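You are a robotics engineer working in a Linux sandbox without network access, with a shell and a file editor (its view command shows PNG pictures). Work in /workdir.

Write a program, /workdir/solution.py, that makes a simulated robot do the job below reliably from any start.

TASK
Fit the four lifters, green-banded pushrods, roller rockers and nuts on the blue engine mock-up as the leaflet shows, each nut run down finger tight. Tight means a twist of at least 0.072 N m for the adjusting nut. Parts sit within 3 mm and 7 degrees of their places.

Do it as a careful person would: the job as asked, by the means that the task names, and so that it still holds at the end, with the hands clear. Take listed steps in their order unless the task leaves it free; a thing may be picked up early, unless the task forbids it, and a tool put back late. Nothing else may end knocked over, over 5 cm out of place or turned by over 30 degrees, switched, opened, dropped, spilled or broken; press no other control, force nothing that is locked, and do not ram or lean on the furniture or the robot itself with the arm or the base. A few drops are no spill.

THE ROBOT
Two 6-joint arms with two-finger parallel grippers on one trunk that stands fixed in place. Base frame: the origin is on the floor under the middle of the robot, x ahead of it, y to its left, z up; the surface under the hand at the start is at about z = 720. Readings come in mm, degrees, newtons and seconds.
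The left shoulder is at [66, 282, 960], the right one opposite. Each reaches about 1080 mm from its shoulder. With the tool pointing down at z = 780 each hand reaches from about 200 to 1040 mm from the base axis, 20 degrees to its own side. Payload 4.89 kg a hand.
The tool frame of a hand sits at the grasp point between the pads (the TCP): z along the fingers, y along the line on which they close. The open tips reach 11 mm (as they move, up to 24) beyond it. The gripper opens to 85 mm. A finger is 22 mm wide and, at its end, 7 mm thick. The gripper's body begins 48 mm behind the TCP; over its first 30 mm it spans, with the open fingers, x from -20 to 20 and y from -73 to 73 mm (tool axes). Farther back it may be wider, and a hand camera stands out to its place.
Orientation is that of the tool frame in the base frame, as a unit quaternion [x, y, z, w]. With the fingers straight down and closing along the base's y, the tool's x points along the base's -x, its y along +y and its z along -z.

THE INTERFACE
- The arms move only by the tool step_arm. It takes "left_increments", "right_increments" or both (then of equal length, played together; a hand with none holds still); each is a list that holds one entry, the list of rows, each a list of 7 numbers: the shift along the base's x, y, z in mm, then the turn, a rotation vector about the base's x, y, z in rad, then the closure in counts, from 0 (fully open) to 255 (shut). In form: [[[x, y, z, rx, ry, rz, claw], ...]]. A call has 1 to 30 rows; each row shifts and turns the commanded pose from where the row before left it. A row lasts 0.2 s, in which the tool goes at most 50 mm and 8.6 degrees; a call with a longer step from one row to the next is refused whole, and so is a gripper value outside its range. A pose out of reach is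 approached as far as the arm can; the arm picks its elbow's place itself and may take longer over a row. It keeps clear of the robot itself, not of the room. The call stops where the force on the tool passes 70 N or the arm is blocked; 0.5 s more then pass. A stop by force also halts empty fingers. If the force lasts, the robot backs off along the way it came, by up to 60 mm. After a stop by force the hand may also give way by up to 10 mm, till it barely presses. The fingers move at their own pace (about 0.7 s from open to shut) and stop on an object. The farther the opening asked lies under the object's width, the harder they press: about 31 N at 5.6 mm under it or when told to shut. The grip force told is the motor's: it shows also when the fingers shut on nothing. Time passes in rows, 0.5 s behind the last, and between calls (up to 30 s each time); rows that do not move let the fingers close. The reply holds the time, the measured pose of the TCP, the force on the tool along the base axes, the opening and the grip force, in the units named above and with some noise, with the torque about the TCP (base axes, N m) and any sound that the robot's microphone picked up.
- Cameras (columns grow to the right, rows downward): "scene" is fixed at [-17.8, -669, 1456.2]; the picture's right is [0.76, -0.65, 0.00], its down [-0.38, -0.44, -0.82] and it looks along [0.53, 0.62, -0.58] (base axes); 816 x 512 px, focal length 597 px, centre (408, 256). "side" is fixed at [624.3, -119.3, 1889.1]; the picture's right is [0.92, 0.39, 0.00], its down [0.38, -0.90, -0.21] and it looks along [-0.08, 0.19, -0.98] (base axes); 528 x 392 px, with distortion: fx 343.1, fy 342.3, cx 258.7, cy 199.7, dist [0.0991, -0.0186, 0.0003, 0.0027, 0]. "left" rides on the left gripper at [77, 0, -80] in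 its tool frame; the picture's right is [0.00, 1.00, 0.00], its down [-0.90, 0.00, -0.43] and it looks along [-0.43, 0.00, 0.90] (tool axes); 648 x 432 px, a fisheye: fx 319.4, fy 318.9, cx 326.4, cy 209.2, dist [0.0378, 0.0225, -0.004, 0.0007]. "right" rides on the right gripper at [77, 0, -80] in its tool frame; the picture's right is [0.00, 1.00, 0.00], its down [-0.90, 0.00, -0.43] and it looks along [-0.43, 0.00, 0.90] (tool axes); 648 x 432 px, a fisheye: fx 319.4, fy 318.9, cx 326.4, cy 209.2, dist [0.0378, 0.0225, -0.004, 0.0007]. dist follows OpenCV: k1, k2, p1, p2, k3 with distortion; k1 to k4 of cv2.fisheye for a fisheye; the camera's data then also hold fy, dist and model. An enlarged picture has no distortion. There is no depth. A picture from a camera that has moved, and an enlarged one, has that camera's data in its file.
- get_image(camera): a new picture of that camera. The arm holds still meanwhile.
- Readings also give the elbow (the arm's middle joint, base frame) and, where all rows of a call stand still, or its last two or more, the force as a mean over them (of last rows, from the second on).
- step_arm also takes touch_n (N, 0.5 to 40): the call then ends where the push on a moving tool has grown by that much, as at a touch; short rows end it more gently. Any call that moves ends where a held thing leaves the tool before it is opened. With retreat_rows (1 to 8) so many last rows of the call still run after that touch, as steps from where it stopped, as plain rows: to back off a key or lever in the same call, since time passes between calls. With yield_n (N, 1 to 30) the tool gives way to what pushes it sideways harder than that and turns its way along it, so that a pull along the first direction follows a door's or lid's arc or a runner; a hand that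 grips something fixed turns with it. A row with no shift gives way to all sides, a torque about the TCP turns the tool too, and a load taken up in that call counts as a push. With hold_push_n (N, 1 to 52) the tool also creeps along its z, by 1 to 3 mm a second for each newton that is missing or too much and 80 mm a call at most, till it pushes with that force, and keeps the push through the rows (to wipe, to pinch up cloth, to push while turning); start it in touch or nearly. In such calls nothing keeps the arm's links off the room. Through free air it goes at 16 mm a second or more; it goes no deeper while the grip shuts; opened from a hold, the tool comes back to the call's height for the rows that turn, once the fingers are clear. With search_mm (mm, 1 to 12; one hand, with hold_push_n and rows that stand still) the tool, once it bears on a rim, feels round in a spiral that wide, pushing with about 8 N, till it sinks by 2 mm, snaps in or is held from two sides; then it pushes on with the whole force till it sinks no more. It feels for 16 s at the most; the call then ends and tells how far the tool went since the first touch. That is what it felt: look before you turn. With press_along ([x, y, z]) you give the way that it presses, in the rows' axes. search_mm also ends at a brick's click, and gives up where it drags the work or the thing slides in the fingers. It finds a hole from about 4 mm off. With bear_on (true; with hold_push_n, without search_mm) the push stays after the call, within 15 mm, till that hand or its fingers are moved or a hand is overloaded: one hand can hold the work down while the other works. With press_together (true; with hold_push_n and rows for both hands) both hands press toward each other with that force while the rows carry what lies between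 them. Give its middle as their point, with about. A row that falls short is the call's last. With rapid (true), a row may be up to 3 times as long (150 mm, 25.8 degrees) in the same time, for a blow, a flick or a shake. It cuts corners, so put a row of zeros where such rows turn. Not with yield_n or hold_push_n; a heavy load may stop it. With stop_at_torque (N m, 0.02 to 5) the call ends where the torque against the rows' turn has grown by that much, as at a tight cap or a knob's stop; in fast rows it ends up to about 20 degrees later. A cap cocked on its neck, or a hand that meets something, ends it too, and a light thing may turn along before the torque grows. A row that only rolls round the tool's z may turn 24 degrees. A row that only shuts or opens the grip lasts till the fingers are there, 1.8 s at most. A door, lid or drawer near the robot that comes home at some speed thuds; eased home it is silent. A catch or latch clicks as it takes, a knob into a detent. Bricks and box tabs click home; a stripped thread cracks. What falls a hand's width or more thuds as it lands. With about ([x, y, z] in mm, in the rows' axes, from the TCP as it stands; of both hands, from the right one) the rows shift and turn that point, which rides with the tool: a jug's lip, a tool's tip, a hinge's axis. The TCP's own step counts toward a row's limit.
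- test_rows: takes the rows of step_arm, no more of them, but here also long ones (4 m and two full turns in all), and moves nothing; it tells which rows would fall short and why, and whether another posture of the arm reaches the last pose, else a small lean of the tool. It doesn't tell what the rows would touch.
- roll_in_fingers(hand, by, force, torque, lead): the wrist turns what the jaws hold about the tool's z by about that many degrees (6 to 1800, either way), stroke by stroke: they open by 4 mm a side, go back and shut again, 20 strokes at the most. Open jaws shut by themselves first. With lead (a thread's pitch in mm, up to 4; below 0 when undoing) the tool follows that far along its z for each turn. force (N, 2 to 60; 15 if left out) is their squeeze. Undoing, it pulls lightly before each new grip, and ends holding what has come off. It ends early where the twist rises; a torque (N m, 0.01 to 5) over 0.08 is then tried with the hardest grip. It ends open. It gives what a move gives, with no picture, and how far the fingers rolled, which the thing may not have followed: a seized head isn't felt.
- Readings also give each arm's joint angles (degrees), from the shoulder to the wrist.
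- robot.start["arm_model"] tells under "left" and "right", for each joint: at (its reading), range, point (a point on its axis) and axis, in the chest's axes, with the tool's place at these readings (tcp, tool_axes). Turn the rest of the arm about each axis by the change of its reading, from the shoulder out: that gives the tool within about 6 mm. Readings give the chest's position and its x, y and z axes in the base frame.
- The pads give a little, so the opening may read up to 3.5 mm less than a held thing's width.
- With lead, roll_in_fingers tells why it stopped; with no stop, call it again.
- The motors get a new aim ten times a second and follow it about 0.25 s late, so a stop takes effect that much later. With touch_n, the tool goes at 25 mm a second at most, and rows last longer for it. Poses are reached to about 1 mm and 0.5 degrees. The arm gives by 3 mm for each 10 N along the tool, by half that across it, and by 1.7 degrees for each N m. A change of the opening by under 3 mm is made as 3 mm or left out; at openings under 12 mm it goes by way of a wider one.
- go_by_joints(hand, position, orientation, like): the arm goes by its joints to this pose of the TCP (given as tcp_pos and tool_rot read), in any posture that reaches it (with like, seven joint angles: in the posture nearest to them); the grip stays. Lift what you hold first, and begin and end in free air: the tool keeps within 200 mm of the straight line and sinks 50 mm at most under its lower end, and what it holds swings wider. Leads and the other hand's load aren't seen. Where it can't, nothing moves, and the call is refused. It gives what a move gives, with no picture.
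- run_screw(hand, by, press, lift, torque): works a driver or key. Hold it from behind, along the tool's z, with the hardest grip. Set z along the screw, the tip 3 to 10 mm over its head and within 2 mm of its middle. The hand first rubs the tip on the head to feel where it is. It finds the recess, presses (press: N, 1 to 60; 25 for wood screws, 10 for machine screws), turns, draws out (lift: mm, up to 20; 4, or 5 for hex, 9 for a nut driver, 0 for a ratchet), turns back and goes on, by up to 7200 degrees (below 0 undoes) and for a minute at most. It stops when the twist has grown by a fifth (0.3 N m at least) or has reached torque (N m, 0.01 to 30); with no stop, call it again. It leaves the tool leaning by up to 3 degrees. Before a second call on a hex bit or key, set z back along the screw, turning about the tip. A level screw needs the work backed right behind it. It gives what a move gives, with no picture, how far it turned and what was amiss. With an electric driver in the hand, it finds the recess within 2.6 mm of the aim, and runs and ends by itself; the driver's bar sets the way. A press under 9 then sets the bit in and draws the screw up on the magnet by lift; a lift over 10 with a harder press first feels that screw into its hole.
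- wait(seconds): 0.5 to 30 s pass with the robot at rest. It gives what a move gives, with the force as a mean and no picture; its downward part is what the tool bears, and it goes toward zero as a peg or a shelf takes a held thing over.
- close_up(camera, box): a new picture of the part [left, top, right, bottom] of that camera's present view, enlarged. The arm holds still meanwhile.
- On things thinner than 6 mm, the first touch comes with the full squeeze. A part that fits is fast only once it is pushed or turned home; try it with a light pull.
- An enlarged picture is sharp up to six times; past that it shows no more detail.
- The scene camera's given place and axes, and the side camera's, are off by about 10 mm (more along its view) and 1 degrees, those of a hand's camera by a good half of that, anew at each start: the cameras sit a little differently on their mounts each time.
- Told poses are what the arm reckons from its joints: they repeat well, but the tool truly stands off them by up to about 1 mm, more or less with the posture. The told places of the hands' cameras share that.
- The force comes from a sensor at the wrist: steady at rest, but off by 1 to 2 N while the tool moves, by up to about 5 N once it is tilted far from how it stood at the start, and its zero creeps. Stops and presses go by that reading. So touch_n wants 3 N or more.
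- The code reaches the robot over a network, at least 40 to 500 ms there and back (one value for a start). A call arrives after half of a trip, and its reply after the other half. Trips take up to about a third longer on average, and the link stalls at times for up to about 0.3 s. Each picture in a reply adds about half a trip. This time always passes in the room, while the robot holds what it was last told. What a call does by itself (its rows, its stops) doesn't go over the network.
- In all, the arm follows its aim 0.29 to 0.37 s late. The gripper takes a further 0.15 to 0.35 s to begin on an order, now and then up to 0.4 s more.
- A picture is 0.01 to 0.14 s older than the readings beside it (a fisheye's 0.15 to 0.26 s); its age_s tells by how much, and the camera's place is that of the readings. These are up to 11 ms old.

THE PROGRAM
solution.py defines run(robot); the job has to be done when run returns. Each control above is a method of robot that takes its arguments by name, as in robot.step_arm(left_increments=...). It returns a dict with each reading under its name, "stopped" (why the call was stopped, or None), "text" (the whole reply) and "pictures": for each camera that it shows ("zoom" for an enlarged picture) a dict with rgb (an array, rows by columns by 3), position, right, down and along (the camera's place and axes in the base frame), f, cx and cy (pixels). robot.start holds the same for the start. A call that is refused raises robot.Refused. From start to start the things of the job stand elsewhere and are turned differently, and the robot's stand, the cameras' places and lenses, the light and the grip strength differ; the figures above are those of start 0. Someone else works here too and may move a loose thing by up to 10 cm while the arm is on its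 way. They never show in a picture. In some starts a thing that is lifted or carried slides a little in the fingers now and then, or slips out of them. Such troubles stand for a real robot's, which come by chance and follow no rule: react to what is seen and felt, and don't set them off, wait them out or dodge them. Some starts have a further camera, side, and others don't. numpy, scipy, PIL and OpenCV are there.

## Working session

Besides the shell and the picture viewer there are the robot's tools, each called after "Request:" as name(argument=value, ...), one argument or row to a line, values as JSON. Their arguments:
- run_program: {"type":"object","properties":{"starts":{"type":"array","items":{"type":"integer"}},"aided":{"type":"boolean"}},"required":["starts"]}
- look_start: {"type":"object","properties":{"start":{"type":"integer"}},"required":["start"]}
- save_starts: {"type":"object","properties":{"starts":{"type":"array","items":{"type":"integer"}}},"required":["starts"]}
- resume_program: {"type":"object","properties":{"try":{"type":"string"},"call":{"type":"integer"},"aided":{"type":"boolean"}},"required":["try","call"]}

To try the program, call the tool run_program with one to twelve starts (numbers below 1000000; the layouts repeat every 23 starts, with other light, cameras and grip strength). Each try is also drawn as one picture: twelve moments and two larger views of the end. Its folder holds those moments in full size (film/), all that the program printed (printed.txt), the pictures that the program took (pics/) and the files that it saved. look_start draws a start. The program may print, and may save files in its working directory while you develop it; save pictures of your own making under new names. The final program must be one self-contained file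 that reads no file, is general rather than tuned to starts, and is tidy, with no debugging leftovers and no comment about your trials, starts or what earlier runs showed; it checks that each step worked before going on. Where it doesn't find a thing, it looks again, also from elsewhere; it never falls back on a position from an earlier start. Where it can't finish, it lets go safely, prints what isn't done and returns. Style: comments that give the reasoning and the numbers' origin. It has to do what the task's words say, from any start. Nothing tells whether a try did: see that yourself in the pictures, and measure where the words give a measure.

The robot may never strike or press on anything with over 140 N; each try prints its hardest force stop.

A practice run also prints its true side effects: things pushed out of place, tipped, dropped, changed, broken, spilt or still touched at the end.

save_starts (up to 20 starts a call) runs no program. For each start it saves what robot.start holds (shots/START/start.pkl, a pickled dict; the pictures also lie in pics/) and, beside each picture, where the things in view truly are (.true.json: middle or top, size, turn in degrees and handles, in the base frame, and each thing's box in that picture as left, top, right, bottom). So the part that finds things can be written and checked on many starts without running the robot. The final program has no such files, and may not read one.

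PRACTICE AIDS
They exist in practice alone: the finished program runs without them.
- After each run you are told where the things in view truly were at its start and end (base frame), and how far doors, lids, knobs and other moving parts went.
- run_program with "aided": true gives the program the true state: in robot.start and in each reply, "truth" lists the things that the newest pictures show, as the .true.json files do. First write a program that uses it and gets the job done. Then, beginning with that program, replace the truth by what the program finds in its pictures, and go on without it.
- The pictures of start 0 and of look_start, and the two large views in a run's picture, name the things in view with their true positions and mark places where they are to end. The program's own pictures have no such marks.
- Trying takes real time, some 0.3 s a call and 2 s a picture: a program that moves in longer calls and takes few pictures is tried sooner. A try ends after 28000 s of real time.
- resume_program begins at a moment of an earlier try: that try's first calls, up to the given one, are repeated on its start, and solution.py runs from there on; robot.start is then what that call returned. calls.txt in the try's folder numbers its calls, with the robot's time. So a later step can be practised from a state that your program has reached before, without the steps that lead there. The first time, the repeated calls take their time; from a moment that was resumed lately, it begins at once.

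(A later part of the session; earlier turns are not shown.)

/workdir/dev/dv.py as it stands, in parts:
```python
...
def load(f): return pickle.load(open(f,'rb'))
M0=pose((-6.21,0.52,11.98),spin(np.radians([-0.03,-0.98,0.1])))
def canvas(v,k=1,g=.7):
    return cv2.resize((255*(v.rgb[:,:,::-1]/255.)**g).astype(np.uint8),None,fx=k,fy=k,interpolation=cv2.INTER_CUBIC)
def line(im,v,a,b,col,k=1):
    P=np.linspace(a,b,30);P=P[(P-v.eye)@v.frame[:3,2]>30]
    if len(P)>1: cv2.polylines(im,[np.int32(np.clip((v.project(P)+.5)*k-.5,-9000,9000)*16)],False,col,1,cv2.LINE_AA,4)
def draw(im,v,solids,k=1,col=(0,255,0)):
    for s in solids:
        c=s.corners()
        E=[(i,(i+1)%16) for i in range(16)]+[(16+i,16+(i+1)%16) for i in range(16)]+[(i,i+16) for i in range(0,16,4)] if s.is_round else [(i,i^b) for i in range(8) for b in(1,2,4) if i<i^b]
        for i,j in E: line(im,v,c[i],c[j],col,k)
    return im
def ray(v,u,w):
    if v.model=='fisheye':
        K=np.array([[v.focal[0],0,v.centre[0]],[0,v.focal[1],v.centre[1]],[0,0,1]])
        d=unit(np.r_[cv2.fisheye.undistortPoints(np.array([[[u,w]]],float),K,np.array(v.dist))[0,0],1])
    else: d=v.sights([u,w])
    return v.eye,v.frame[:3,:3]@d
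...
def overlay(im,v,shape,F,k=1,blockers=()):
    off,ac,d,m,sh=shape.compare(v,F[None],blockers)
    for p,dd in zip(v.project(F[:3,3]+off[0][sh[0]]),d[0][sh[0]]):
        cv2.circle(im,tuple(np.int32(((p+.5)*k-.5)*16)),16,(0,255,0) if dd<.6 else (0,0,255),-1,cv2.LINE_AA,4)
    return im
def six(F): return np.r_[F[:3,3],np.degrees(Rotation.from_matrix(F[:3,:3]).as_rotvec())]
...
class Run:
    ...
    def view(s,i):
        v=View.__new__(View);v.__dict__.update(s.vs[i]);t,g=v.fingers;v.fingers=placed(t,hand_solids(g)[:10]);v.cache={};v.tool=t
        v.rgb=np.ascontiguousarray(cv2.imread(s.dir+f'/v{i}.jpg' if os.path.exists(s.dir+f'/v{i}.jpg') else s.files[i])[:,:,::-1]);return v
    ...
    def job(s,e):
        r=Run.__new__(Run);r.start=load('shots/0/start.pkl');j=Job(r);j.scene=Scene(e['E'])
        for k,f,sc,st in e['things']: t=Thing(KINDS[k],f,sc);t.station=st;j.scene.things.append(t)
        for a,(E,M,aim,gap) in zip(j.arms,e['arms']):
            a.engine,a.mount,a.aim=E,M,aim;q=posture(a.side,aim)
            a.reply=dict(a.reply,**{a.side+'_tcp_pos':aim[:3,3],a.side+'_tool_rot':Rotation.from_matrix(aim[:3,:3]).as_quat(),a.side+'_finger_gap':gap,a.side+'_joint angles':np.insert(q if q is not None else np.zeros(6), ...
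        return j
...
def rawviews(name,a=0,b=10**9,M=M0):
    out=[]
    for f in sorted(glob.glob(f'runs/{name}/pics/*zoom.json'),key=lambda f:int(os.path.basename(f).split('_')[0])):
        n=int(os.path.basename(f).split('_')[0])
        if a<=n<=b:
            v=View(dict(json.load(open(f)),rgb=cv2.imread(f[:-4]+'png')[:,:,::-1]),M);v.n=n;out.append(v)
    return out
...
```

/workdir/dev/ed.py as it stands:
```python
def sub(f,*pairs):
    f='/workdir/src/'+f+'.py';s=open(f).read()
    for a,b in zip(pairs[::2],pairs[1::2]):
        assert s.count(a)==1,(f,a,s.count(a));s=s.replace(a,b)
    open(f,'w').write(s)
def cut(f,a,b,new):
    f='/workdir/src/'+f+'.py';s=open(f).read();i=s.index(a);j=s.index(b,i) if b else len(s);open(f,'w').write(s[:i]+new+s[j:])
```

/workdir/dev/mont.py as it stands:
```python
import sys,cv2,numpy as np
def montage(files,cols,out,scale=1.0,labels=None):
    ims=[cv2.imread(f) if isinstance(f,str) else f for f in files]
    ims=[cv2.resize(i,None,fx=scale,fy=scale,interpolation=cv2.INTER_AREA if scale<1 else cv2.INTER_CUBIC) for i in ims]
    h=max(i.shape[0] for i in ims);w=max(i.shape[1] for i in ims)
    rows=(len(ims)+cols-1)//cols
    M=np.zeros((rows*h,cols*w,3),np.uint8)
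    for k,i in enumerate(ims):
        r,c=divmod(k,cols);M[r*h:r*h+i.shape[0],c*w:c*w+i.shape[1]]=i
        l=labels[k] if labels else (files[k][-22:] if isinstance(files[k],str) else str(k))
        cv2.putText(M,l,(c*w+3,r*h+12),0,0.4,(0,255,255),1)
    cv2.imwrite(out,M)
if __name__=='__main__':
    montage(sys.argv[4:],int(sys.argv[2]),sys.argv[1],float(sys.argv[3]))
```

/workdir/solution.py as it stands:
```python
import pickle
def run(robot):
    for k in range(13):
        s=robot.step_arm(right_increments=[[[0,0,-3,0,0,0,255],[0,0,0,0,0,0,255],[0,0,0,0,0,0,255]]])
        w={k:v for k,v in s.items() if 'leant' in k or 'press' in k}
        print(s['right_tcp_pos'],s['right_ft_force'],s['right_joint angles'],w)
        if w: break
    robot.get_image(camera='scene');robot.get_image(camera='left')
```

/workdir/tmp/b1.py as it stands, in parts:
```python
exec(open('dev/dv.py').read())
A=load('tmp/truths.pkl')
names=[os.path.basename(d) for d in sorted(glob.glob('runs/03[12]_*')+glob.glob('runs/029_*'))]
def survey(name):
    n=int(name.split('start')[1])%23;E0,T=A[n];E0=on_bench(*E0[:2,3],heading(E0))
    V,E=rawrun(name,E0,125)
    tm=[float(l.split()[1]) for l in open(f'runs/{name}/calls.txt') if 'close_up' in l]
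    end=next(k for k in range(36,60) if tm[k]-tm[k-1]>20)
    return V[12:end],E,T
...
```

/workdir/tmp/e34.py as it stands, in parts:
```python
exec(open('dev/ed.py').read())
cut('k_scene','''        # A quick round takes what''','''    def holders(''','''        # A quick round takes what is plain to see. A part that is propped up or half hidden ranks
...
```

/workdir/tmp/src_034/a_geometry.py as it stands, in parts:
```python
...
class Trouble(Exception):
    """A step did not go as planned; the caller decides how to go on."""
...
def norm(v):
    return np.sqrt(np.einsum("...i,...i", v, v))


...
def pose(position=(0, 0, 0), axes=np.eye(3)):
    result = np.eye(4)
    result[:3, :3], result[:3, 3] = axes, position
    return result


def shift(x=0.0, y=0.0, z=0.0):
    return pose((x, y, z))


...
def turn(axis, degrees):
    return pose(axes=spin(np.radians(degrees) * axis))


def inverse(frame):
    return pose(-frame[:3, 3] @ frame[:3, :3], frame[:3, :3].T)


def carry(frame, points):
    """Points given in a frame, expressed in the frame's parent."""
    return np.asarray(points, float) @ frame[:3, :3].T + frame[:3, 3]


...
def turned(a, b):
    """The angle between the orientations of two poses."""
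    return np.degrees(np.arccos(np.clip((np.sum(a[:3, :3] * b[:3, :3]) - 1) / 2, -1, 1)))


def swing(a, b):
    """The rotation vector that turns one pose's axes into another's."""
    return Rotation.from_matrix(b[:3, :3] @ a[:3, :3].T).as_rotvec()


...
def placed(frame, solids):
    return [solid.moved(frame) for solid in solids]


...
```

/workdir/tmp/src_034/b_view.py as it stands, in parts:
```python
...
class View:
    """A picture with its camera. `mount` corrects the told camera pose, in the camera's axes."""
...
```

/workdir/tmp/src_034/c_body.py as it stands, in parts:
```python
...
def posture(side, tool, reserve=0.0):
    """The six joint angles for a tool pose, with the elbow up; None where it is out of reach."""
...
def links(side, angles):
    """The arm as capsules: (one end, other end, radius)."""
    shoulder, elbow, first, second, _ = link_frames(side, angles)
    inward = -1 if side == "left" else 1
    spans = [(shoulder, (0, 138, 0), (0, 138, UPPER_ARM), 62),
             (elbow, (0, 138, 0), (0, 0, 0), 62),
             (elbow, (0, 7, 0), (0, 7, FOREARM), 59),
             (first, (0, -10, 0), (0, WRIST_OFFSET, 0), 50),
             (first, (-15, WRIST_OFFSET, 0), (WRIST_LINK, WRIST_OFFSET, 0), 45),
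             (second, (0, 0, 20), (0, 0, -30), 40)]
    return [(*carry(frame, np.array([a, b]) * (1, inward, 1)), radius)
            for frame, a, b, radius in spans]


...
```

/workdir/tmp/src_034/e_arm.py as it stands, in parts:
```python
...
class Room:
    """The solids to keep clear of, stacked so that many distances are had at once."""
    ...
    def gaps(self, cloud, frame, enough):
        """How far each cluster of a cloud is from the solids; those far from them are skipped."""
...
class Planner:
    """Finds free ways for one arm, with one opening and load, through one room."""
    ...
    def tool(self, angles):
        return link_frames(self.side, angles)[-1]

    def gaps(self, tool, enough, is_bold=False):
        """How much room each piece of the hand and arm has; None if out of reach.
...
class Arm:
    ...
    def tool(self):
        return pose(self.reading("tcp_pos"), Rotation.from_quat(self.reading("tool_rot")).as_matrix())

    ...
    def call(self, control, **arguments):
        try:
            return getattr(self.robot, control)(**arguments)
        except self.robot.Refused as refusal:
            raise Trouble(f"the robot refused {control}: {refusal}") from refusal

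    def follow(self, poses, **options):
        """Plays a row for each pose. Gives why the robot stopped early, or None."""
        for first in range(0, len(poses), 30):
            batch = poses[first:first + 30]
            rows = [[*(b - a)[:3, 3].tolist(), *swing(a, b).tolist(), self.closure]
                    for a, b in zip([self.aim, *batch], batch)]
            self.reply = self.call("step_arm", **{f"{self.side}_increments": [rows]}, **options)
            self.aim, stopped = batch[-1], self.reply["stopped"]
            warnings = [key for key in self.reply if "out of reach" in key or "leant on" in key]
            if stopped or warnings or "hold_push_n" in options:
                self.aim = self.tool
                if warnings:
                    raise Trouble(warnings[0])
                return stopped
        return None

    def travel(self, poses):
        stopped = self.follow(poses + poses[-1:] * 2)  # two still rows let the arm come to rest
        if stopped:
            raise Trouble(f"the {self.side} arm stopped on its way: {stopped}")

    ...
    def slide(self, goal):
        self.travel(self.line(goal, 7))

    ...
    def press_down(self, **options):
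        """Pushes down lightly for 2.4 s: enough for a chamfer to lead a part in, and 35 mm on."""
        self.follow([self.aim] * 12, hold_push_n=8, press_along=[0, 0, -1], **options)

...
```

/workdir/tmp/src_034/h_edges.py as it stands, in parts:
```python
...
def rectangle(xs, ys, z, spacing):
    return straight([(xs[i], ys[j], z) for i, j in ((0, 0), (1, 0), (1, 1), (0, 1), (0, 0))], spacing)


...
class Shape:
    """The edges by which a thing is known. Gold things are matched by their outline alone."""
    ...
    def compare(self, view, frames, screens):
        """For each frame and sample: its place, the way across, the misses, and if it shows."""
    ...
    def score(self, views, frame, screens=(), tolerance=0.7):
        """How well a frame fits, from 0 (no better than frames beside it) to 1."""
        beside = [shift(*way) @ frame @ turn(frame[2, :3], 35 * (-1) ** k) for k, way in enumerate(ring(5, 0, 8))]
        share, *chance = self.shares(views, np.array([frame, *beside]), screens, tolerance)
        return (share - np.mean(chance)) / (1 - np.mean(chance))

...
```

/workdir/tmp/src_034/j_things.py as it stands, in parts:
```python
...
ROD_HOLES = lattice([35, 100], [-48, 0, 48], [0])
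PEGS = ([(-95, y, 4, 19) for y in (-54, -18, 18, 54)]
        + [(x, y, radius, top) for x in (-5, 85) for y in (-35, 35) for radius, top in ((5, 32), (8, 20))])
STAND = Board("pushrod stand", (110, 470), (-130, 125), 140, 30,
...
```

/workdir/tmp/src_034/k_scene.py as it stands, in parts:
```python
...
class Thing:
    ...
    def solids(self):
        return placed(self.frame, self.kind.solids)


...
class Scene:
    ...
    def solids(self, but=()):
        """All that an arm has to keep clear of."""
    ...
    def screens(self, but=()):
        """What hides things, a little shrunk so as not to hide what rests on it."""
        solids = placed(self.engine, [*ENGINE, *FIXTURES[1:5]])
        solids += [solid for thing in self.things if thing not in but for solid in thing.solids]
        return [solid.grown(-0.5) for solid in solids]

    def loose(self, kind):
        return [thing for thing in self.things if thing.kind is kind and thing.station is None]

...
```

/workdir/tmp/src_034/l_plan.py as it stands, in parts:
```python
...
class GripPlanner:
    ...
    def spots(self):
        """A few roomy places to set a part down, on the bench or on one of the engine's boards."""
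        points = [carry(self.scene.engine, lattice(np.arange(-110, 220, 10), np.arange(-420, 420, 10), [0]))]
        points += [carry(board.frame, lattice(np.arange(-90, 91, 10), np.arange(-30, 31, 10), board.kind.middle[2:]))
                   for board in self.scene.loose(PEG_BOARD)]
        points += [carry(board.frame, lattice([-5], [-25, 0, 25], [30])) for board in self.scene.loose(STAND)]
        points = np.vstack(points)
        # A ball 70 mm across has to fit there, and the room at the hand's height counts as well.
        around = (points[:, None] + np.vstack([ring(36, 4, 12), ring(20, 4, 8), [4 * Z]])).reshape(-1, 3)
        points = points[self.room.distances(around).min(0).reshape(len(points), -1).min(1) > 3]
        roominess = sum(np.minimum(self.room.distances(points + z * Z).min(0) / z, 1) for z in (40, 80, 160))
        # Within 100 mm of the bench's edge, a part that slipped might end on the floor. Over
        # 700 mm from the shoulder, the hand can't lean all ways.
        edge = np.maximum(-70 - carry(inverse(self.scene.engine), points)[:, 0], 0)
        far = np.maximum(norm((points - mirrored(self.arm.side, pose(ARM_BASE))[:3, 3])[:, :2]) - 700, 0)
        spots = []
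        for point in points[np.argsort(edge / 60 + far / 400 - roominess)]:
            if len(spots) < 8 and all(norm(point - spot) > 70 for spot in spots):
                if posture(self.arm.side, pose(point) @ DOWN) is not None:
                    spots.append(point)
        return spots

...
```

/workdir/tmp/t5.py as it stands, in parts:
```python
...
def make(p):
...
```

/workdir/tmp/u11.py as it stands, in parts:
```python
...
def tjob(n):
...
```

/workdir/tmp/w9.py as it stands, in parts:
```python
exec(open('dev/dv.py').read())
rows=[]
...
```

```bash
cd /workdir && cat > tmp/probe_tail.py <<'EOF'


def run(robot):
    arm=Arm(robot,'right');arm.closure=255;T=arm.tool
    arm.slide(shift(z=60)@arm.aim)
    arm.slide(shift(-30,-130,0)@arm.aim)
    for dx in (-45,-32,-18,0,20,45):
        top=shift(dx,-130,60)@T
        arm.slide(top)
        P=links('right',posture('right',top))[2][1];off=max(0,396-P[0])
        z0=720+np.sqrt(max(88**2-off**2,0));z0=min(z0,720+72)
        try:
            arm.slide(shift(z=z0-P[2])@top)
            for k in range(40): arm.travel([shift(z=-2)@arm.aim])
        except Trouble as t:
            L=links('right',arm.angles)
            print(dx,str(t)[:50],(L[2][1]-(396,0,720)).round(1),(L[4][1]-(396,0,720)).round(),arm.angles,arm.tool[2,3])
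        for k in range(3):
            with contextlib.suppress(Trouble): arm.slide(top)
EOF
cat src/*.py tmp/probe_tail.py > solution.py; cat > tmp/w10.py <<'EOF'
__name__='x';exec(open('tmp/u11.py').read())
j=tjob(3);sc=j.scene
s=load('runs/037_start463/state.pkl');T=pose(s['right_tcp_pos'],Rotation.from_quat(s['right_tool_rot']).as_matrix())
JOINT_HIGH[3]=275
P=Planner('right',Room(sc.solids()),22)
for dx in (-45,-32,-18,0,20,45):
  for dz in (-35,-65):
    t=shift(dx,-130,dz)@T;g=P.gaps(t,60);q=posture('right',t);print(dx,dz,q.round(),g[:-6].min().round(),g[-6:].round(),links('right',q)[2][1].round())
print(load('shots/0/start.pkl')['arm_model']['right'])
EOF
python -W ignore tmp/w10.py | cut -c1-900
```

```text
Traceback (most recent call last):
  File "/workdir/tmp/w10.py", line 8, in <module>
    t=shift(dx,-130,dz)@T;g=P.gaps(t,60);q=posture('right',t);print(dx,dz,q.round(),g[:-6].min().round(),g[-6:].round(),links('right',q)[2][1].round())
                                                                          ^^^^^^^
AttributeError: 'NoneType' object has no attribute 'round'
```

View /workdir/runs/035_start469/film.png

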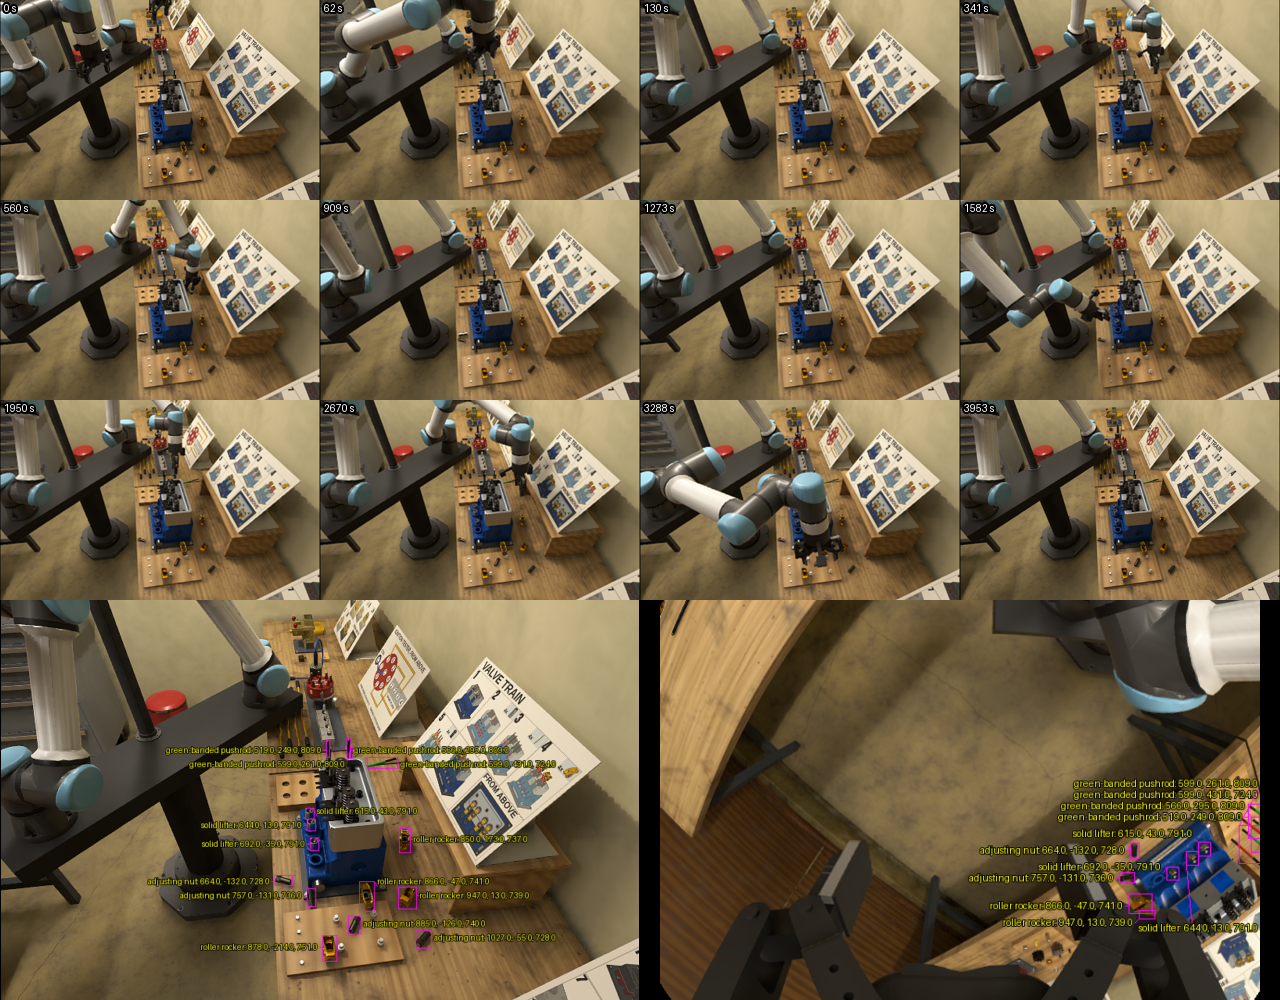

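```bash
cd /workdir && cat > tmp/w10.py <<'EOF'
__name__='x';exec(open('tmp/u11.py').read())
j=tjob(3);sc=j.scene
s=load('runs/037_start463/state.pkl');T=pose(s['right_tcp_pos'],Rotation.from_quat(s['right_tool_rot']).as_matrix())
JOINT_HIGH[3]=285;JOINT_HIGH[5]=200
P=Planner('right',Room(sc.solids()),22)
for dx in (-45,-18,0,25,50):
  for dz in (-35,-65):
    t=shift(dx,-110,dz)@T@turn(Z,-15)@turn(Y,0);g=P.gaps(t,60);q=posture('right',t)
    print(dx,dz,None if q is None else (q.round(),g[:-6].min().round(),g[-6:].round(),links('right',q)[2][1].round()))
EOF
python -W ignore tmp/w10.py | cut -c1-900; python - <<'EOF'
import json,glob,os,numpy as np
L=[l.split() for l in open('runs/035_start469/calls.txt')]
o='';last=0
for l in L:
    t=float(l[1])
    if 1000<t<2000:
        if t-last>7: o+=f' [{l[0]}:{t:.0f}+{t-last:.0f}]'
        o+={'step_arm':'s','close_up':'C'}.get(l[3],'?')
    last=t
print(o)
EOF
```

```text
-45 -35 (array([-10.,  65., 143., 259.,  25., 129.]), np.float64(43.0), array([ 60., -12.,  -6.,  15.,  60.,  60.]), array([ 260., -449.,  795.]))
-45 -65 (array([-10.,  70., 140., 262.,  25., 129.]), np.float64(14.0), array([ 60., -12.,  -6.,  15.,  60.,  60.]), array([ 260., -449.,  765.]))
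-18 -35 (array([ -9.,  62., 139., 254.,  25., 131.]), np.float64(43.0), array([60., 18., 24., 44., 60., 60.]), array([ 290., -451.,  794.]))
-18 -65 (array([ -9.,  68., 137., 257.,  25., 131.]), np.float64(13.0), array([60., 18., 24., 42., 60., 60.]), array([ 290., -451.,  764.]))
0 -35 (array([ -9.,  61., 137., 251.,  26., 131.]), np.float64(44.0), array([60., 38., 41., 44., 60., 60.]), array([ 310., -452.,  793.]))
0 -65 (array([ -9.,  66., 134., 254.,  26., 131.]), np.float64(15.0), array([60., 29., 21., 27., 60., 60.]), array([ 310., -452.,  763.]))
25 -35 (array([ -8.,  60., 133., 247.,  26., 132.]), np.float64(39.0), array([60., 26., 25., 25., 60., 60.]), array([ 338., -453.,  793.]))
25 -65 (array([ -8.,  65., 131., 250.,  26., 132.]), np.float64(11.0), array([60.,  5.,  1.,  5., 57., 60.]), array([ 338., -453.,  763.]))
50 -35 (array([ -8.,  59., 130., 243.,  27., 133.]), np.float64(39.0), array([60., 11.,  7., 11., 60., 60.]), array([ 365., -453.,  792.]))
50 -65 (array([ -8.,  64., 127., 246.,  27., 133.]), np.float64(17.0), array([ 60., -15., -14., -15.,  42.,  60.]), array([ 365., -453.,  762.]))
 [400:1016+34]sCsCsCC [407:1035+8]ss [409:1044+7]sssCsCsCsCCsCCsCCCCsCCCCsCC [436:1095+7]ssssCCsCCsCCCCsCCCCsCC [458:1165+37]ssssCCsCCsCCCCsCCCCsCC [480:1203+7]ssssCCsCCsCCCC [494:1229+7]ssCCCCsCC [503:1273+37]ss [505:1284+7]sCsCsCCsCssCssssssssss [527:1336+9]ssssssCssssssssssssssCsCsC [553:1425+20]ssssCsCsCC [563:1461+8]sCsCssssssssssssssss [583:1512+8]ssCsCsCCsCssCsssss [601:1561+9]sssCssssssssCsCsC [618:1606+14]ss [620:1615+7]ssCsCsCC [628:1656+25]ss [630:1665+7]ssCsCsCsCsCC [642:1721+22]ssssC [647:1740+8]sCsCsCsCCsCsCsCC [663:1782+8]s [664:1789+7]ssCsCssssssssss [679:1822+7]sssssss [686:1853+13]ss [688:1862+7]sssCsCsCsCsCC [701:1916+21]ss [703:1928+7]sssC [707:1938+7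]sCsCsCsCC [716:1974+18]sCssCssssssssss
```

```bash
cd /workdir && cat > tmp/probe_tail.py <<'EOF'


def run(robot):
    arm=Arm(robot,'right');arm.closure=255;T=arm.tool@turn(Z,-15)
    arm.slide(shift(-10,0,40)@arm.aim)
    arm.slide(shift(0,-110,0)@arm.aim)
    for dx in (25,38,52,66,82,105):
        top=shift(dx,-110,0)@T
        arm.slide(top)
        P=links('right',posture('right',top))[2][1];off=max(0,396-P[0])
        z0=720+min(np.sqrt(max(92**2-off**2,0)),76)
        try:
            arm.slide(shift(z=z0-P[2])@top)
            while arm.aim[2,3]>T[2,3]-74: arm.travel([shift(z=-2)@arm.aim])
            t='none'
        except Trouble as e: t=str(e)
        L=links('right',arm.angles)
        print(dx,t[:50],(L[2][1]-(396,0,720)).round(1),(L[4][1]-(396,0,720)).round(),arm.angles,arm.tool[2,3])
        for k in range(3):
            with contextlib.suppress(Trouble): arm.slide(top)
EOF
cat src/*.py tmp/probe_tail.py > solution.py; python - <<'EOF'
L=[l.split() for l in open('runs/035_start469/calls.txt')]
o='';last=0;n=4
for l in L:
    t=float(l[1])
    if 1900<t<2350:
        if t-last>7: o+=f' [{l[0]}:{t:.0f}+{t-last:.0f}]'
        o+={'step_arm':'s','close_up':'C'}.get(l[3],'?')
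    last=t
print(o)
EOF
```

```text
 [701:1916+21]ss [703:1928+7]sssC [707:1938+7]sCsCsCsCC [716:1974+18]sCssCsssssssssssssssss [738:2037+13]ss [740:2049+7]ssCssCssCC [750:2083+8]sCssCsssssssssssss [768:2124+7]sss [771:2143+7]ssssCsCsCsCCsCCsCCCCsCCCCsCCsssssCCsCCsCCCCsCCCCsCC [822:2266+37]ssssCCsCCsCCCCsCCCCsCC [844:2306+7]ssssCCsCCsCCCCssCCCCsCC
```

Request:
resume_program(
  try="035_start463",
  call=273,
)

```text
start 463: the program ran to its end; ended at 837 s after 97 calls; force stops 0; side effects: vt lifter2 is still touched; picture: runs/039_start463/film.png
truly, at the start (base frame, mm): solid lifter middle [724.0, 256.0, 745.0], turned -28.0 degrees; green-banded pushrod middle [612.0, 374.0, 809.0], turned -90.0 degrees; roller rocker middle [731.0, -68.0, 739.0], turned -30.0 degrees; solid lifter middle [424.0, 390.0, 745.0], turned 90.0 degrees; green-banded pushrod middle [612.0, 278.0, 809.0], turned -90.0 degrees; roller rocker middle [495.0, -346.0, 738.0], turned -70.0 degrees; solid lifter middle [462.0, 233.0, 745.0], turned 102.0 degrees; green-banded pushrod middle [677.0, 374.0, 809.0], turned -90.0 degrees; roller rocker middle [748.0, 27.0, 739.0], turned 34.0 degrees; solid lifter middle [543.0, 408.0, 745.0], turned -138.0 degrees; green-banded pushrod middle [677.0, 326.0, 809.0], turned -90.0 degrees; roller rocker middle [783.0, -132.0, 739.0], turned -158.0 degrees; adjusting nut middle [597.0, -97.0, 732.0], turned 112.0 degrees; adjusting nut middle [413.0, -128.0, 728.0], turned 76.0 degrees; adjusting nut middle [640.0, -110.0, 740.0], turned -61.0 degrees; adjusting nut middle [486.0, -117.0, 740.0], turned -106.0 degrees
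truly, at the end (base frame, mm): solid lifter middle [724.0, 256.0, 745.0], turned -28.0 degrees; green-banded pushrod middle [612.0, 374.0, 809.0], turned -90.0 degrees; roller rocker middle [731.0, -68.0, 739.0], turned -30.0 degrees; solid lifter middle [515.0, 104.0, 791.0], turned -30.0 degrees; green-banded pushrod middle [612.0, 278.0, 809.0], turned -90.0 degrees; roller rocker middle [495.0, -346.0, 738.0], turned -70.0 degrees; solid lifter middle [624.0, -118.0, 825.0], turned -30.0 degrees; green-banded pushrod middle [677.0, 374.0, 809.0], turned -90.0 degrees; roller rocker middle [748.0, 27.0, 739.0], turned 34.0 degrees; solid lifter middle [515.0, 146.0, 791.0], turned -64.0 degrees; green-banded pushrod middle [677.0, 326.0, 809.0], turned -90.0 degrees; roller rocker middle [783.0, -132.0, 739.0], turned -158.0 degrees; adjusting nut middle [413.0, -128.0, 728.0], turned 76.0 degrees; adjusting nut middle [640.0, -110.0, 740.0], turned -61.0 degrees; adjusting nut middle [486.0, -117.0, 740.0], turned -105.0 degrees; peg board middle [575.0, -185.0, 738.0], turned -90.0 degrees
25 none [ -57.7 -454.5   33. ] [  16. -337.  117.] [ -8.5  66.5 129.7 252.8  25.3 133.8] 779.7
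38 the right forearm leant on something, up to 35 N [ -44.7 -454.4   35.6] [  28. -336.  119.] [ -8.1  65.5 128.3 250.   26.2 133.8] 779.8
52 the right forearm leant on something, up to 19 N [ -29.6 -453.3   56.3] [  44. -335.  138.] [ -7.5  61.5 128.1 244.5  27.  132.7] 795.1
66 the right forearm leant on something, up to 9 N [ -13.4 -453.1   65.4] [  59. -334.  147.] [ -7.1  59.6 126.6 241.2  27.3 133. ] 803.6
82 the right forearm leant on something, up to 44 N [   2.9 -455.2   68.2] [  75. -336.  151.] [ -7.1  58.9 124.5 239.1  27.1 133.7] 809.1
105 the right forearm leant on something, up to 27 N [  27.5 -455.7   68.8] [  98. -336.  152.] [ -6.7  58.7 121.  235.7  27.5 134.3] 809.1
```

```bash
cd /workdir && cat src/*.py > solution.py; cat > tmp/w11.py <<'EOF'
exec(open('dev/dv.py').read())
name='035_start469';E=load('tmp/truths.pkl')[9][0]
L=[l.split() for l in open(f'runs/{name}/calls.txt')];C=[int(l[0]) for l in L if l[3]=='close_up']
fs=sorted(glob.glob(f'runs/{name}/pics/*zoom.json'),key=lambda f:int(os.path.basename(f).split('_')[0]));ims=[]
for c,f in zip(C,fs):
    if 715<=c<=778:
        v=View(dict(json.load(open(f)),rgb=cv2.imread(f[:-4]+'png')[:,:,::-1]),M0)
        o,d=ray(v,v.rgb.shape[1]/2,v.rgb.shape[0]/2);P=carry(inverse(E),o+d*(740-o[2])/d[2])
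        im=cv2.resize(canvas(v),(250,250),interpolation=cv2.INTER_AREA);cv2.putText(im,f'{c} {P[:2].round().astype(int)}',(3,14),0,.5,(0,255,255));ims.append(im)
ims+=[ims[0]*0]*(-len(ims)%5)
cv2.imwrite('tmp/w11.png',np.vstack([np.hstack(ims[i:i+5]) for i in range(0,len(ims),5)]))
EOF
python -W ignore tmp/w11.py
```

```text
(no output)
```

View /workdir/tmp/w11.png

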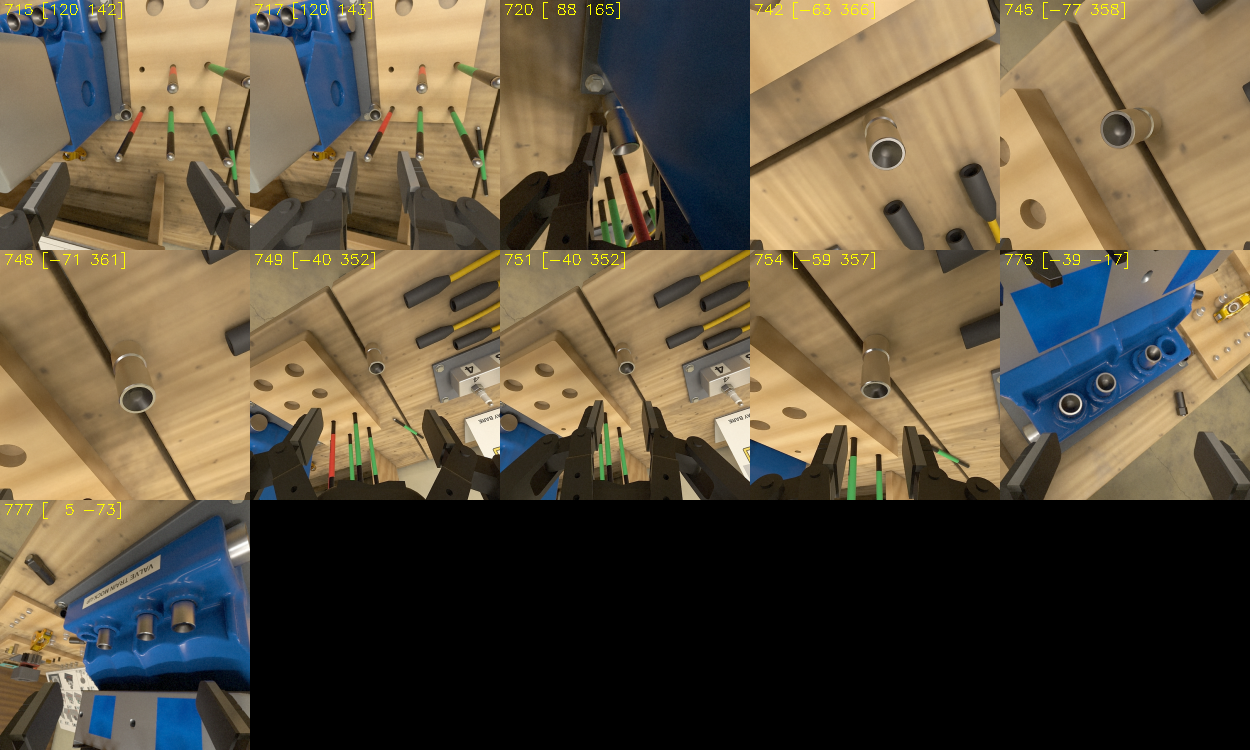

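```bash
cd /workdir && cat > tmp/e1.py <<'EOF'
exec(open('dev/ed.py').read())
sub('c_body','''    """The arm as capsules: (one end, other end, radius)."""
''','''    """The arm as capsules: (one end, other end, radius).

    The forearm's housing reaches 69 mm past the wrist's axis. It gets 8 mm more, as it sinks on by
    that much while a part is pressed home.
    """
''','(0, 7, FOREARM), 59)','(0, 7, FOREARM + 18), 59)')
sub('e_arm','''    def follow(self, poses, **options):
        """Plays a row for each pose. Gives why the robot stopped early, or None."""
        for first in range(0, len(poses), 30):
            batch = poses[first:first + 30]
            rows = [[*(b - a)[:3, 3].tolist(), *swing(a, b).tolist(), self.closure]
                    for a, b in zip([self.aim, *batch], batch)]
            self.reply = self.call("step_arm", **{f"{self.side}_increments": [rows]}, **options)
            self.aim, stopped = batch[-1], self.reply["stopped"]
            warnings = [key for key in self.reply if "out of reach" in key or "leant on" in key]
            if stopped or warnings or "hold_push_n" in options:
                self.aim = self.tool
                if warnings:
                    raise Trouble(warnings[0])
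                return stopped
        return None
''','''    def play(self, poses, **options):
        """One call, with a row for each pose. Gives what the reply warns of."""
        rows = [[*(b - a)[:3, 3].tolist(), *swing(a, b).tolist(), self.closure]
                for a, b in zip([self.aim, *poses], poses)]
        self.reply = self.call("step_arm", **{f"{self.side}_increments": [rows]}, **options)
        warnings = [key for key in self.reply if "out of reach" in key or "leant on" in key]
        self.aim = self.tool if self.reply["stopped"] or warnings or "hold_push_n" in options else poses[-1]
        return warnings

    def follow(self, poses, **options):
        """Goes through the poses. Gives why the robot stopped early, or None."""
        for first in range(0, len(poses), 30):
            way = [self.aim, *poses[first:first + 30]]
            warnings = self.play(way[1:], **options)
            if warnings:  # three rows back the way it came, so that no link goes on bearing on anything
                reached = np.argmin([norm((tool - self.aim)[:3, 3]) + turned(tool, self.aim) for tool in way])
                self.play(self.line(way[max(0, reached - 3)], 7)[:30])
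                raise Trouble(warnings[0])
            if self.reply["stopped"]:
                return self.reply["stopped"]
        return None
''')
sub('l_plan','''        # Within 100 mm of the bench's edge, a part that slipped might end on the floor. Over
        # 700 mm from the shoulder, the hand can't lean all ways.
        edge = np.maximum(-70 - carry(inverse(self.scene.engine), points)[:, 0], 0)
''','''        # Within 200 mm of the bench's edge, a part that slipped might roll off it. Over 700 mm
        # from the shoulder, the hand can't lean all ways.
        edge = np.maximum(30 - carry(inverse(self.scene.engine), points)[:, 0], 0)
''','np.argsort(edge / 60 + far','np.argsort((edge / 130) ** 2 + far')
EOF
python tmp/e1.py; cat > tmp/w12.py <<'EOF'
exec(open('dev/dv.py').read())
for name,p in (('033_start237',230),('033_start238',372)):
    R=Run(name);e=[e for e in R.ev if e['pics']<=p][-1];j=R.job(e);sc=j.scene;v=R.view(p-1);t=sc.loose(PEG_BOARD)[0]
    _, _, d, _, sh = t.kind.shape.compare(v, t.frame[None], sc.screens([t]));print(name,t.score,sh.mean(),np.mean(d[sh]<2.5))
    print([round(np.mean((lambda r:r[2][r[4]])(t.kind.shape.compare(v,(shift(*s,0)@t.frame)[None],sc.screens([t])))<2.5),2) for s in ((20,20),(-25,15),(30,-30),(-12,-40))])
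    cv2.imwrite(f'tmp/w12_{p}.png',cv2.resize(overlay(canvas(v),v,t.kind.shape,t.frame,1,sc.screens([t])),(560,560),interpolation=cv2.INTER_AREA))
cv2.imwrite('tmp/w12.png',np.hstack([cv2.imread(f'tmp/w12_{p}.png') for p in (230,372)]))
EOF
python -W ignore tmp/w12.py
```

```text
033_start237 0.5225811593355364 0.4024390243902439 0.22727272727272727
[np.float64(0.03), np.float64(0.01), np.float64(0.16), np.float64(0.26)]
033_start238 0.5206568859434292 0.5487804878048781 0.37777777777777777
[np.float64(0.52), np.float64(0.46), np.float64(0.28), np.float64(0.27)]
```

View /workdir/tmp/w12.png

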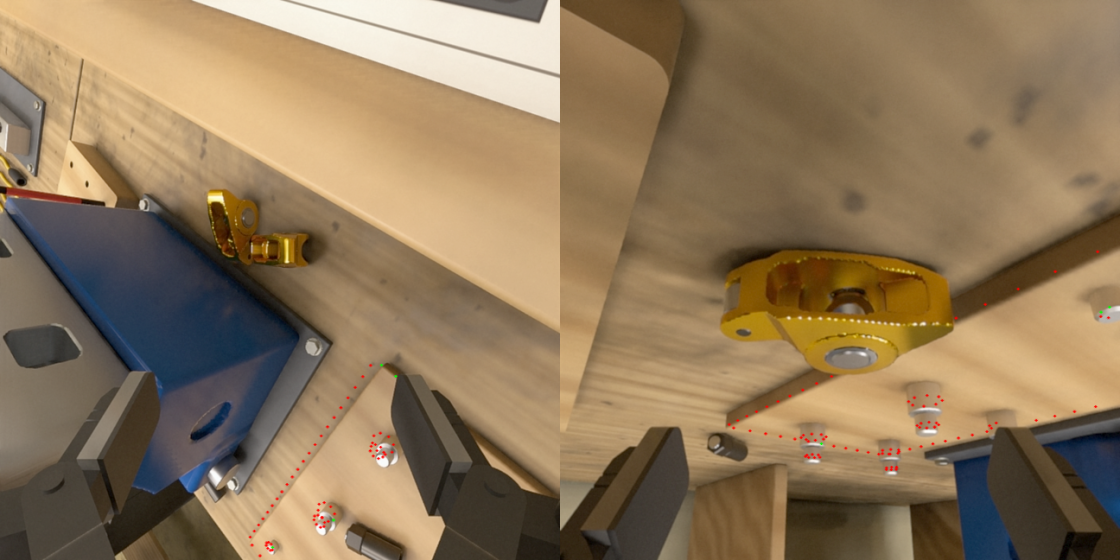

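```bash
cd /workdir && cat src/b_view.py | sed -n 3,40p; cat > tmp/w12.py <<'EOF'
exec(open('dev/dv.py').read())
for name,p in (('033_start237',230),('033_start238',372)):
    R=Run(name);e=[e for e in R.ev if e['pics']<=p][-1];j=R.job(e);sc=j.scene;v=R.view(p-1);t=sc.loose(PEG_BOARD)[0]
    print([(e['pics'],six(inverse(e['E'])@f).round(1).tolist()) for e in R.ev if e['tag']=='stock' for k,f,s,st in e['things'] if 'board' in k],v.focal,v.rgb.shape,[six(a.engine).round(1) for a in j.arms],[six(a.mount).round(1) for a in j.arms])
    im=draw(canvas(v),v,placed(sc.engine,[box((-93, 122.5), (-145, 145), (0, 8)),BLUE_BLOCK[1]]))
    for t in sc.things: overlay(im,v,t.kind.shape,t.frame,1,sc.screens([t]))
    cv2.imwrite(f'tmp/w12_{p}.png',cv2.resize(im,(640,640),interpolation=cv2.INTER_AREA))
cv2.imwrite('tmp/w12.png',np.hstack([cv2.imread(f'tmp/w12_{p}.png')[130:] for p in (230,372)]))
EOF
python -W ignore tmp/w12.py
```

```text
# ---------------------------------------------------------------------------------- pictures

class View:
    """A picture with its camera. `mount` corrects the told camera pose, in the camera's axes."""

    def __init__(self, picture, mount=np.eye(4)):
        self.rgb = np.ascontiguousarray(picture["rgb"])
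        u, _, vt = np.linalg.svd(np.column_stack([picture[k] for k in ("right", "down", "along")]))
        self.told = pose(picture["position"], u @ vt)
        self.frame = self.told @ mount
        self.focal = np.array([picture["f"], picture.get("fy", picture["f"])], float)
        # The told centre counts from the first pixel's edge, arrays count from its middle.
        self.centre = np.array([picture["cx"], picture["cy"]], float) - 0.5
        self.model, self.dist = picture.get("model"), picture.get("dist")
        self.size = np.array(self.rgb.shape[1::-1])
        self.fingers = []  # solids of the hand that took the picture
        self.cache = {}

    @property
    def eye(self):
        return self.frame[:3, 3]

    def project(self, points):
        """The pixels of points in the base frame, by OpenCV's radial lens models."""
        q = (points - self.eye) @ self.frame[:3, :3]
        xy = q[..., :2] / np.maximum(q[..., 2:], 1.0)
        if self.model:
            r, k = norm(xy)[..., None] + 1e-9, self.dist
            if self.model == "fisheye":
                t = np.arctan(r)
                xy = xy * t * np.polyval([k[3], k[2], k[1], k[0], 1], t * t) / r
            else:
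                xy = xy * np.polyval([k[4], k[1], k[0], 1], np.minimum(r * r, 1.5))
        return xy * self.focal + self.centre

    def sights(self, pixels):
        """Lines of sight of an enlarged (undistorted) picture, in the camera's axes."""
        xy = (np.asarray(pixels, float) - self.centre) / self.focal
[(43, [5.9, -254.8, 0.0, 0.0, 0.0, -0.1]), (100, [5.9, -255.1, 0.0, 0.0, 0.0, -0.1]), (261, [6.1, -259.7, 0.0, -0.0, 0.0, -1.0]), (289, [5.9, -259.9, 0.0, 0.0, 0.0, -1.0]), (390, [6.0, -260.2, 0.0, 0.0, 0.0, -1.1])] [394.5 394.5] (648, 648, 3) [array([ 667.8, -129.3,  718.9,    0. ,    0. ,    0.1]), array([ 667. , -129.3,  718.8,    0. ,    0. ,    0. ])] [array([-5.2, -5. , -2.2, -0.3,  0.1,  0.3]), array([ 0.6, -3.8, -7.8, -0.2,  0.3, -0.4])]
[(43, [-10.7, -266.2, 0.0, -0.0, -0.0, -2.3]), (109, [-10.7, -266.3, 0.0, -0.0, -0.0, -2.3]), (204, [-10.9, -266.3, 0.0, -0.0, 0.0, -2.2]), (247, [-10.7, -266.4, 0.0, -0.0, 0.0, -2.3]), (275, [-10.8, -266.5, 0.0, -0.0, 0.0, -2.2]), (366, [-10.7, -265.8, 0.0, -0.0, 0.0, -2.0]), (403, [-10.4, -265.9, 0.0, -0.0, 0.0, -2.0]), (503, [-10.6, -265.7, 0.0, -0.0, 0.0, -2.0])] [489.6 489.6] (648, 648, 3) [array([618. , -31.6, 719.2,   0. ,   0. ,  -0.1]), array([617.6, -30.2, 718.4,   0. ,   0. ,   0.1])] [array([  3.4,   3.3, -13.8,   0.2,   0.1,  -0.1]), array([-1. ,  4.5, -3.2, -0.1, -0.6,  0.1])]
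```

View /workdir/tmp/w12.png

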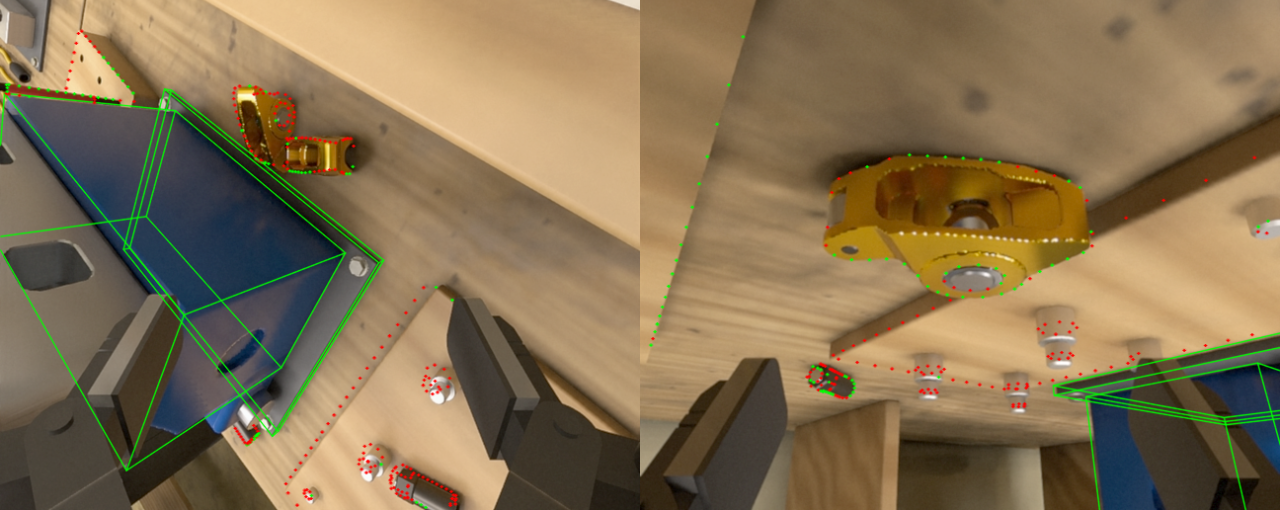

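```bash
cd /workdir && cat > tmp/w13.py <<'EOF'
exec(open('dev/dv.py').read())
G=[]
for name in ('033_start238','033_start121','033_start233','033_start117'):
    R=Run(name);e=[e for e in R.ev if e['tag']=='stock'][0];j=R.job(e);sc=j.scene;V=[R.view(i) for i in range(12,e['pics'])]
    V=[v for v in V if carry(inverse(sc.engine),v.eye)[1]<0];G.append((V,sc))
def prof(B,make,zs,F):
    return [round(np.mean([Shape(make(z)).score(V,f,sc.screens(sc.loose(B)),.6) for (V,sc),f in zip(G,F)]),2) for z in zs]
for B,zs in((PEG_BOARD,range(9,15)),(PUMP_TRAY,range(16,22))):
    r=[]
    for z in zs:
        S=Shape(rectangle((-130,130),(-75,75),z,12));fits=[S.fit(V,[sc.loose(B)[0].frame],sc.screens(sc.loose(B)),free=(1,1,0,0,0,1))[0] for V,sc in G]
        r.append((np.mean([S.score(V,f,sc.screens(sc.loose(B)),.6) for (V,sc),f in zip(G,fits)]),z,fits))
    print(B.name,[(z,round(float(s),2)) for s,z,_ in r]);F=max(r,key=lambda x:x[0])[2]
    if B is PEG_BOARD:
        for rad,zs2 in((4,range(16,26)),(5,range(29,39)),(8,range(17,27))):
          for dr in(-1,-.5,0,.5):
            print(rad+dr,zs2,np.array(prof(B,lambda z:np.vstack([rim(rad+dr,z,8,at=(x,y)) for x,y,r,t in PEGS if r==rad]),zs2,F)))
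EOF
OMP_NUM_THREADS=1 python -W ignore tmp/w13.py; grep -n "PEG_BOARD\|FLOORS" src/*.py
```

```text
peg board [(9, 0.63), (10, 0.71), (11, 0.7), (12, 0.59), (13, 0.49), (14, 0.41)]
3 range(16, 26) [0.21 0.32 0.41 0.42 0.42 0.44 0.43 0.35 0.26 0.18]
3.5 range(16, 26) [0.23 0.35 0.5  0.65 0.69 0.64 0.5  0.37 0.28 0.2 ]
4 range(16, 26) [0.24 0.33 0.49 0.68 0.77 0.66 0.5  0.37 0.27 0.2 ]
4.5 range(16, 26) [0.23 0.3  0.42 0.53 0.58 0.54 0.43 0.33 0.25 0.17]
4 range(29, 39) [0.16 0.18 0.23 0.3  0.42 0.56 0.69 0.73 0.66 0.54]
4.5 range(29, 39) [0.25 0.26 0.29 0.35 0.44 0.56 0.68 0.7  0.61 0.5 ]
5 range(29, 39) [0.35 0.36 0.37 0.41 0.47 0.51 0.51 0.5  0.47 0.42]
5.5 range(29, 39) [0.38 0.4  0.43 0.45 0.45 0.4  0.35 0.31 0.32 0.32]
7 range(17, 27) [0.13 0.16 0.2  0.25 0.31 0.39 0.46 0.51 0.51 0.48]
7.5 range(17, 27) [0.13 0.15 0.17 0.22 0.29 0.37 0.47 0.57 0.64 0.65]
8 range(17, 27) [0.16 0.17 0.19 0.23 0.28 0.33 0.4  0.49 0.57 0.63]
8.5 range(17, 27) [0.18 0.19 0.21 0.24 0.26 0.28 0.3  0.32 0.38 0.44]
pump tray [(16, 0.58), (17, 0.71), (18, 0.85), (19, 0.86), (20, 0.74), (21, 0.61)]
src/j_things.py:38:PEG_BOARD = Board("peg board", (-470, -110), (-130, 130), 150, 10,
src/k_scene.py:29:    FLOORS = (0, 9, 19, 30)  # the bench, the base plate or peg board, the tray and the stand
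src/k_scene.py:31:    AROUND, UPON = ((-200, 330), (-560, 560), FLOORS), ((-90, 110), (-130, 130), (66, 76, 224, 236, 262))
src/k_scene.py:134:        for board in (STAND, PEG_BOARD, PUMP_TRAY):
src/k_scene.py:161:        floors = self.FLOORS if z < 60 else z - np.array([8, 16, 25])
src/l_plan.py:121:                   for board in self.scene.loose(PEG_BOARD)]
```

```bash
cd /workdir && cat > tmp/e1.py <<'EOF'
exec(open('dev/ed.py').read())
sub('j_things','(-95, y, 4, 19)','(-95, y, 4, 20)','((5, 32), (8, 20))','((4.3, 36), (7.7, 26))')
sub('e_arm','''                raise Trouble(warnings[0])
''','''                print(f"The robot warns: {warnings[0]}.")
                raise Trouble(f"the {self.side} arm had to back off")
''')
EOF
python tmp/e1.py; cat > tmp/probe_tail.py <<'EOF'


def run(robot):
    arm=Arm(robot,'right');arm.closure=255
    arm.slide(shift(z=-15)@arm.aim)
    try: arm.press_down()
    except Trouble as e: print('T',e)
    print(arm.tool[:3,3],arm.aim[:3,3])
    arm.travel([arm.aim]);print(arm.tool[:3,3],[(k,v) for k,v in arm.reply.items() if 'leant' in k or 'press' in k])
EOF
cat src/*.py tmp/probe_tail.py > solution.py; (OMP_NUM_THREADS=1 nohup python -W ignore tmp/u11.py 3 9 2 4 5 6 7 8 10 11 0 1 > tmp/o1.txt 2>&1 &) ; (OMP_NUM_THREADS=1 nohup python -W ignore tmp/u11.py 14 15 16 17 18 19 20 21 22 12 13 > tmp/o2.txt 2>&1 &)
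```

```text
(no output)
```

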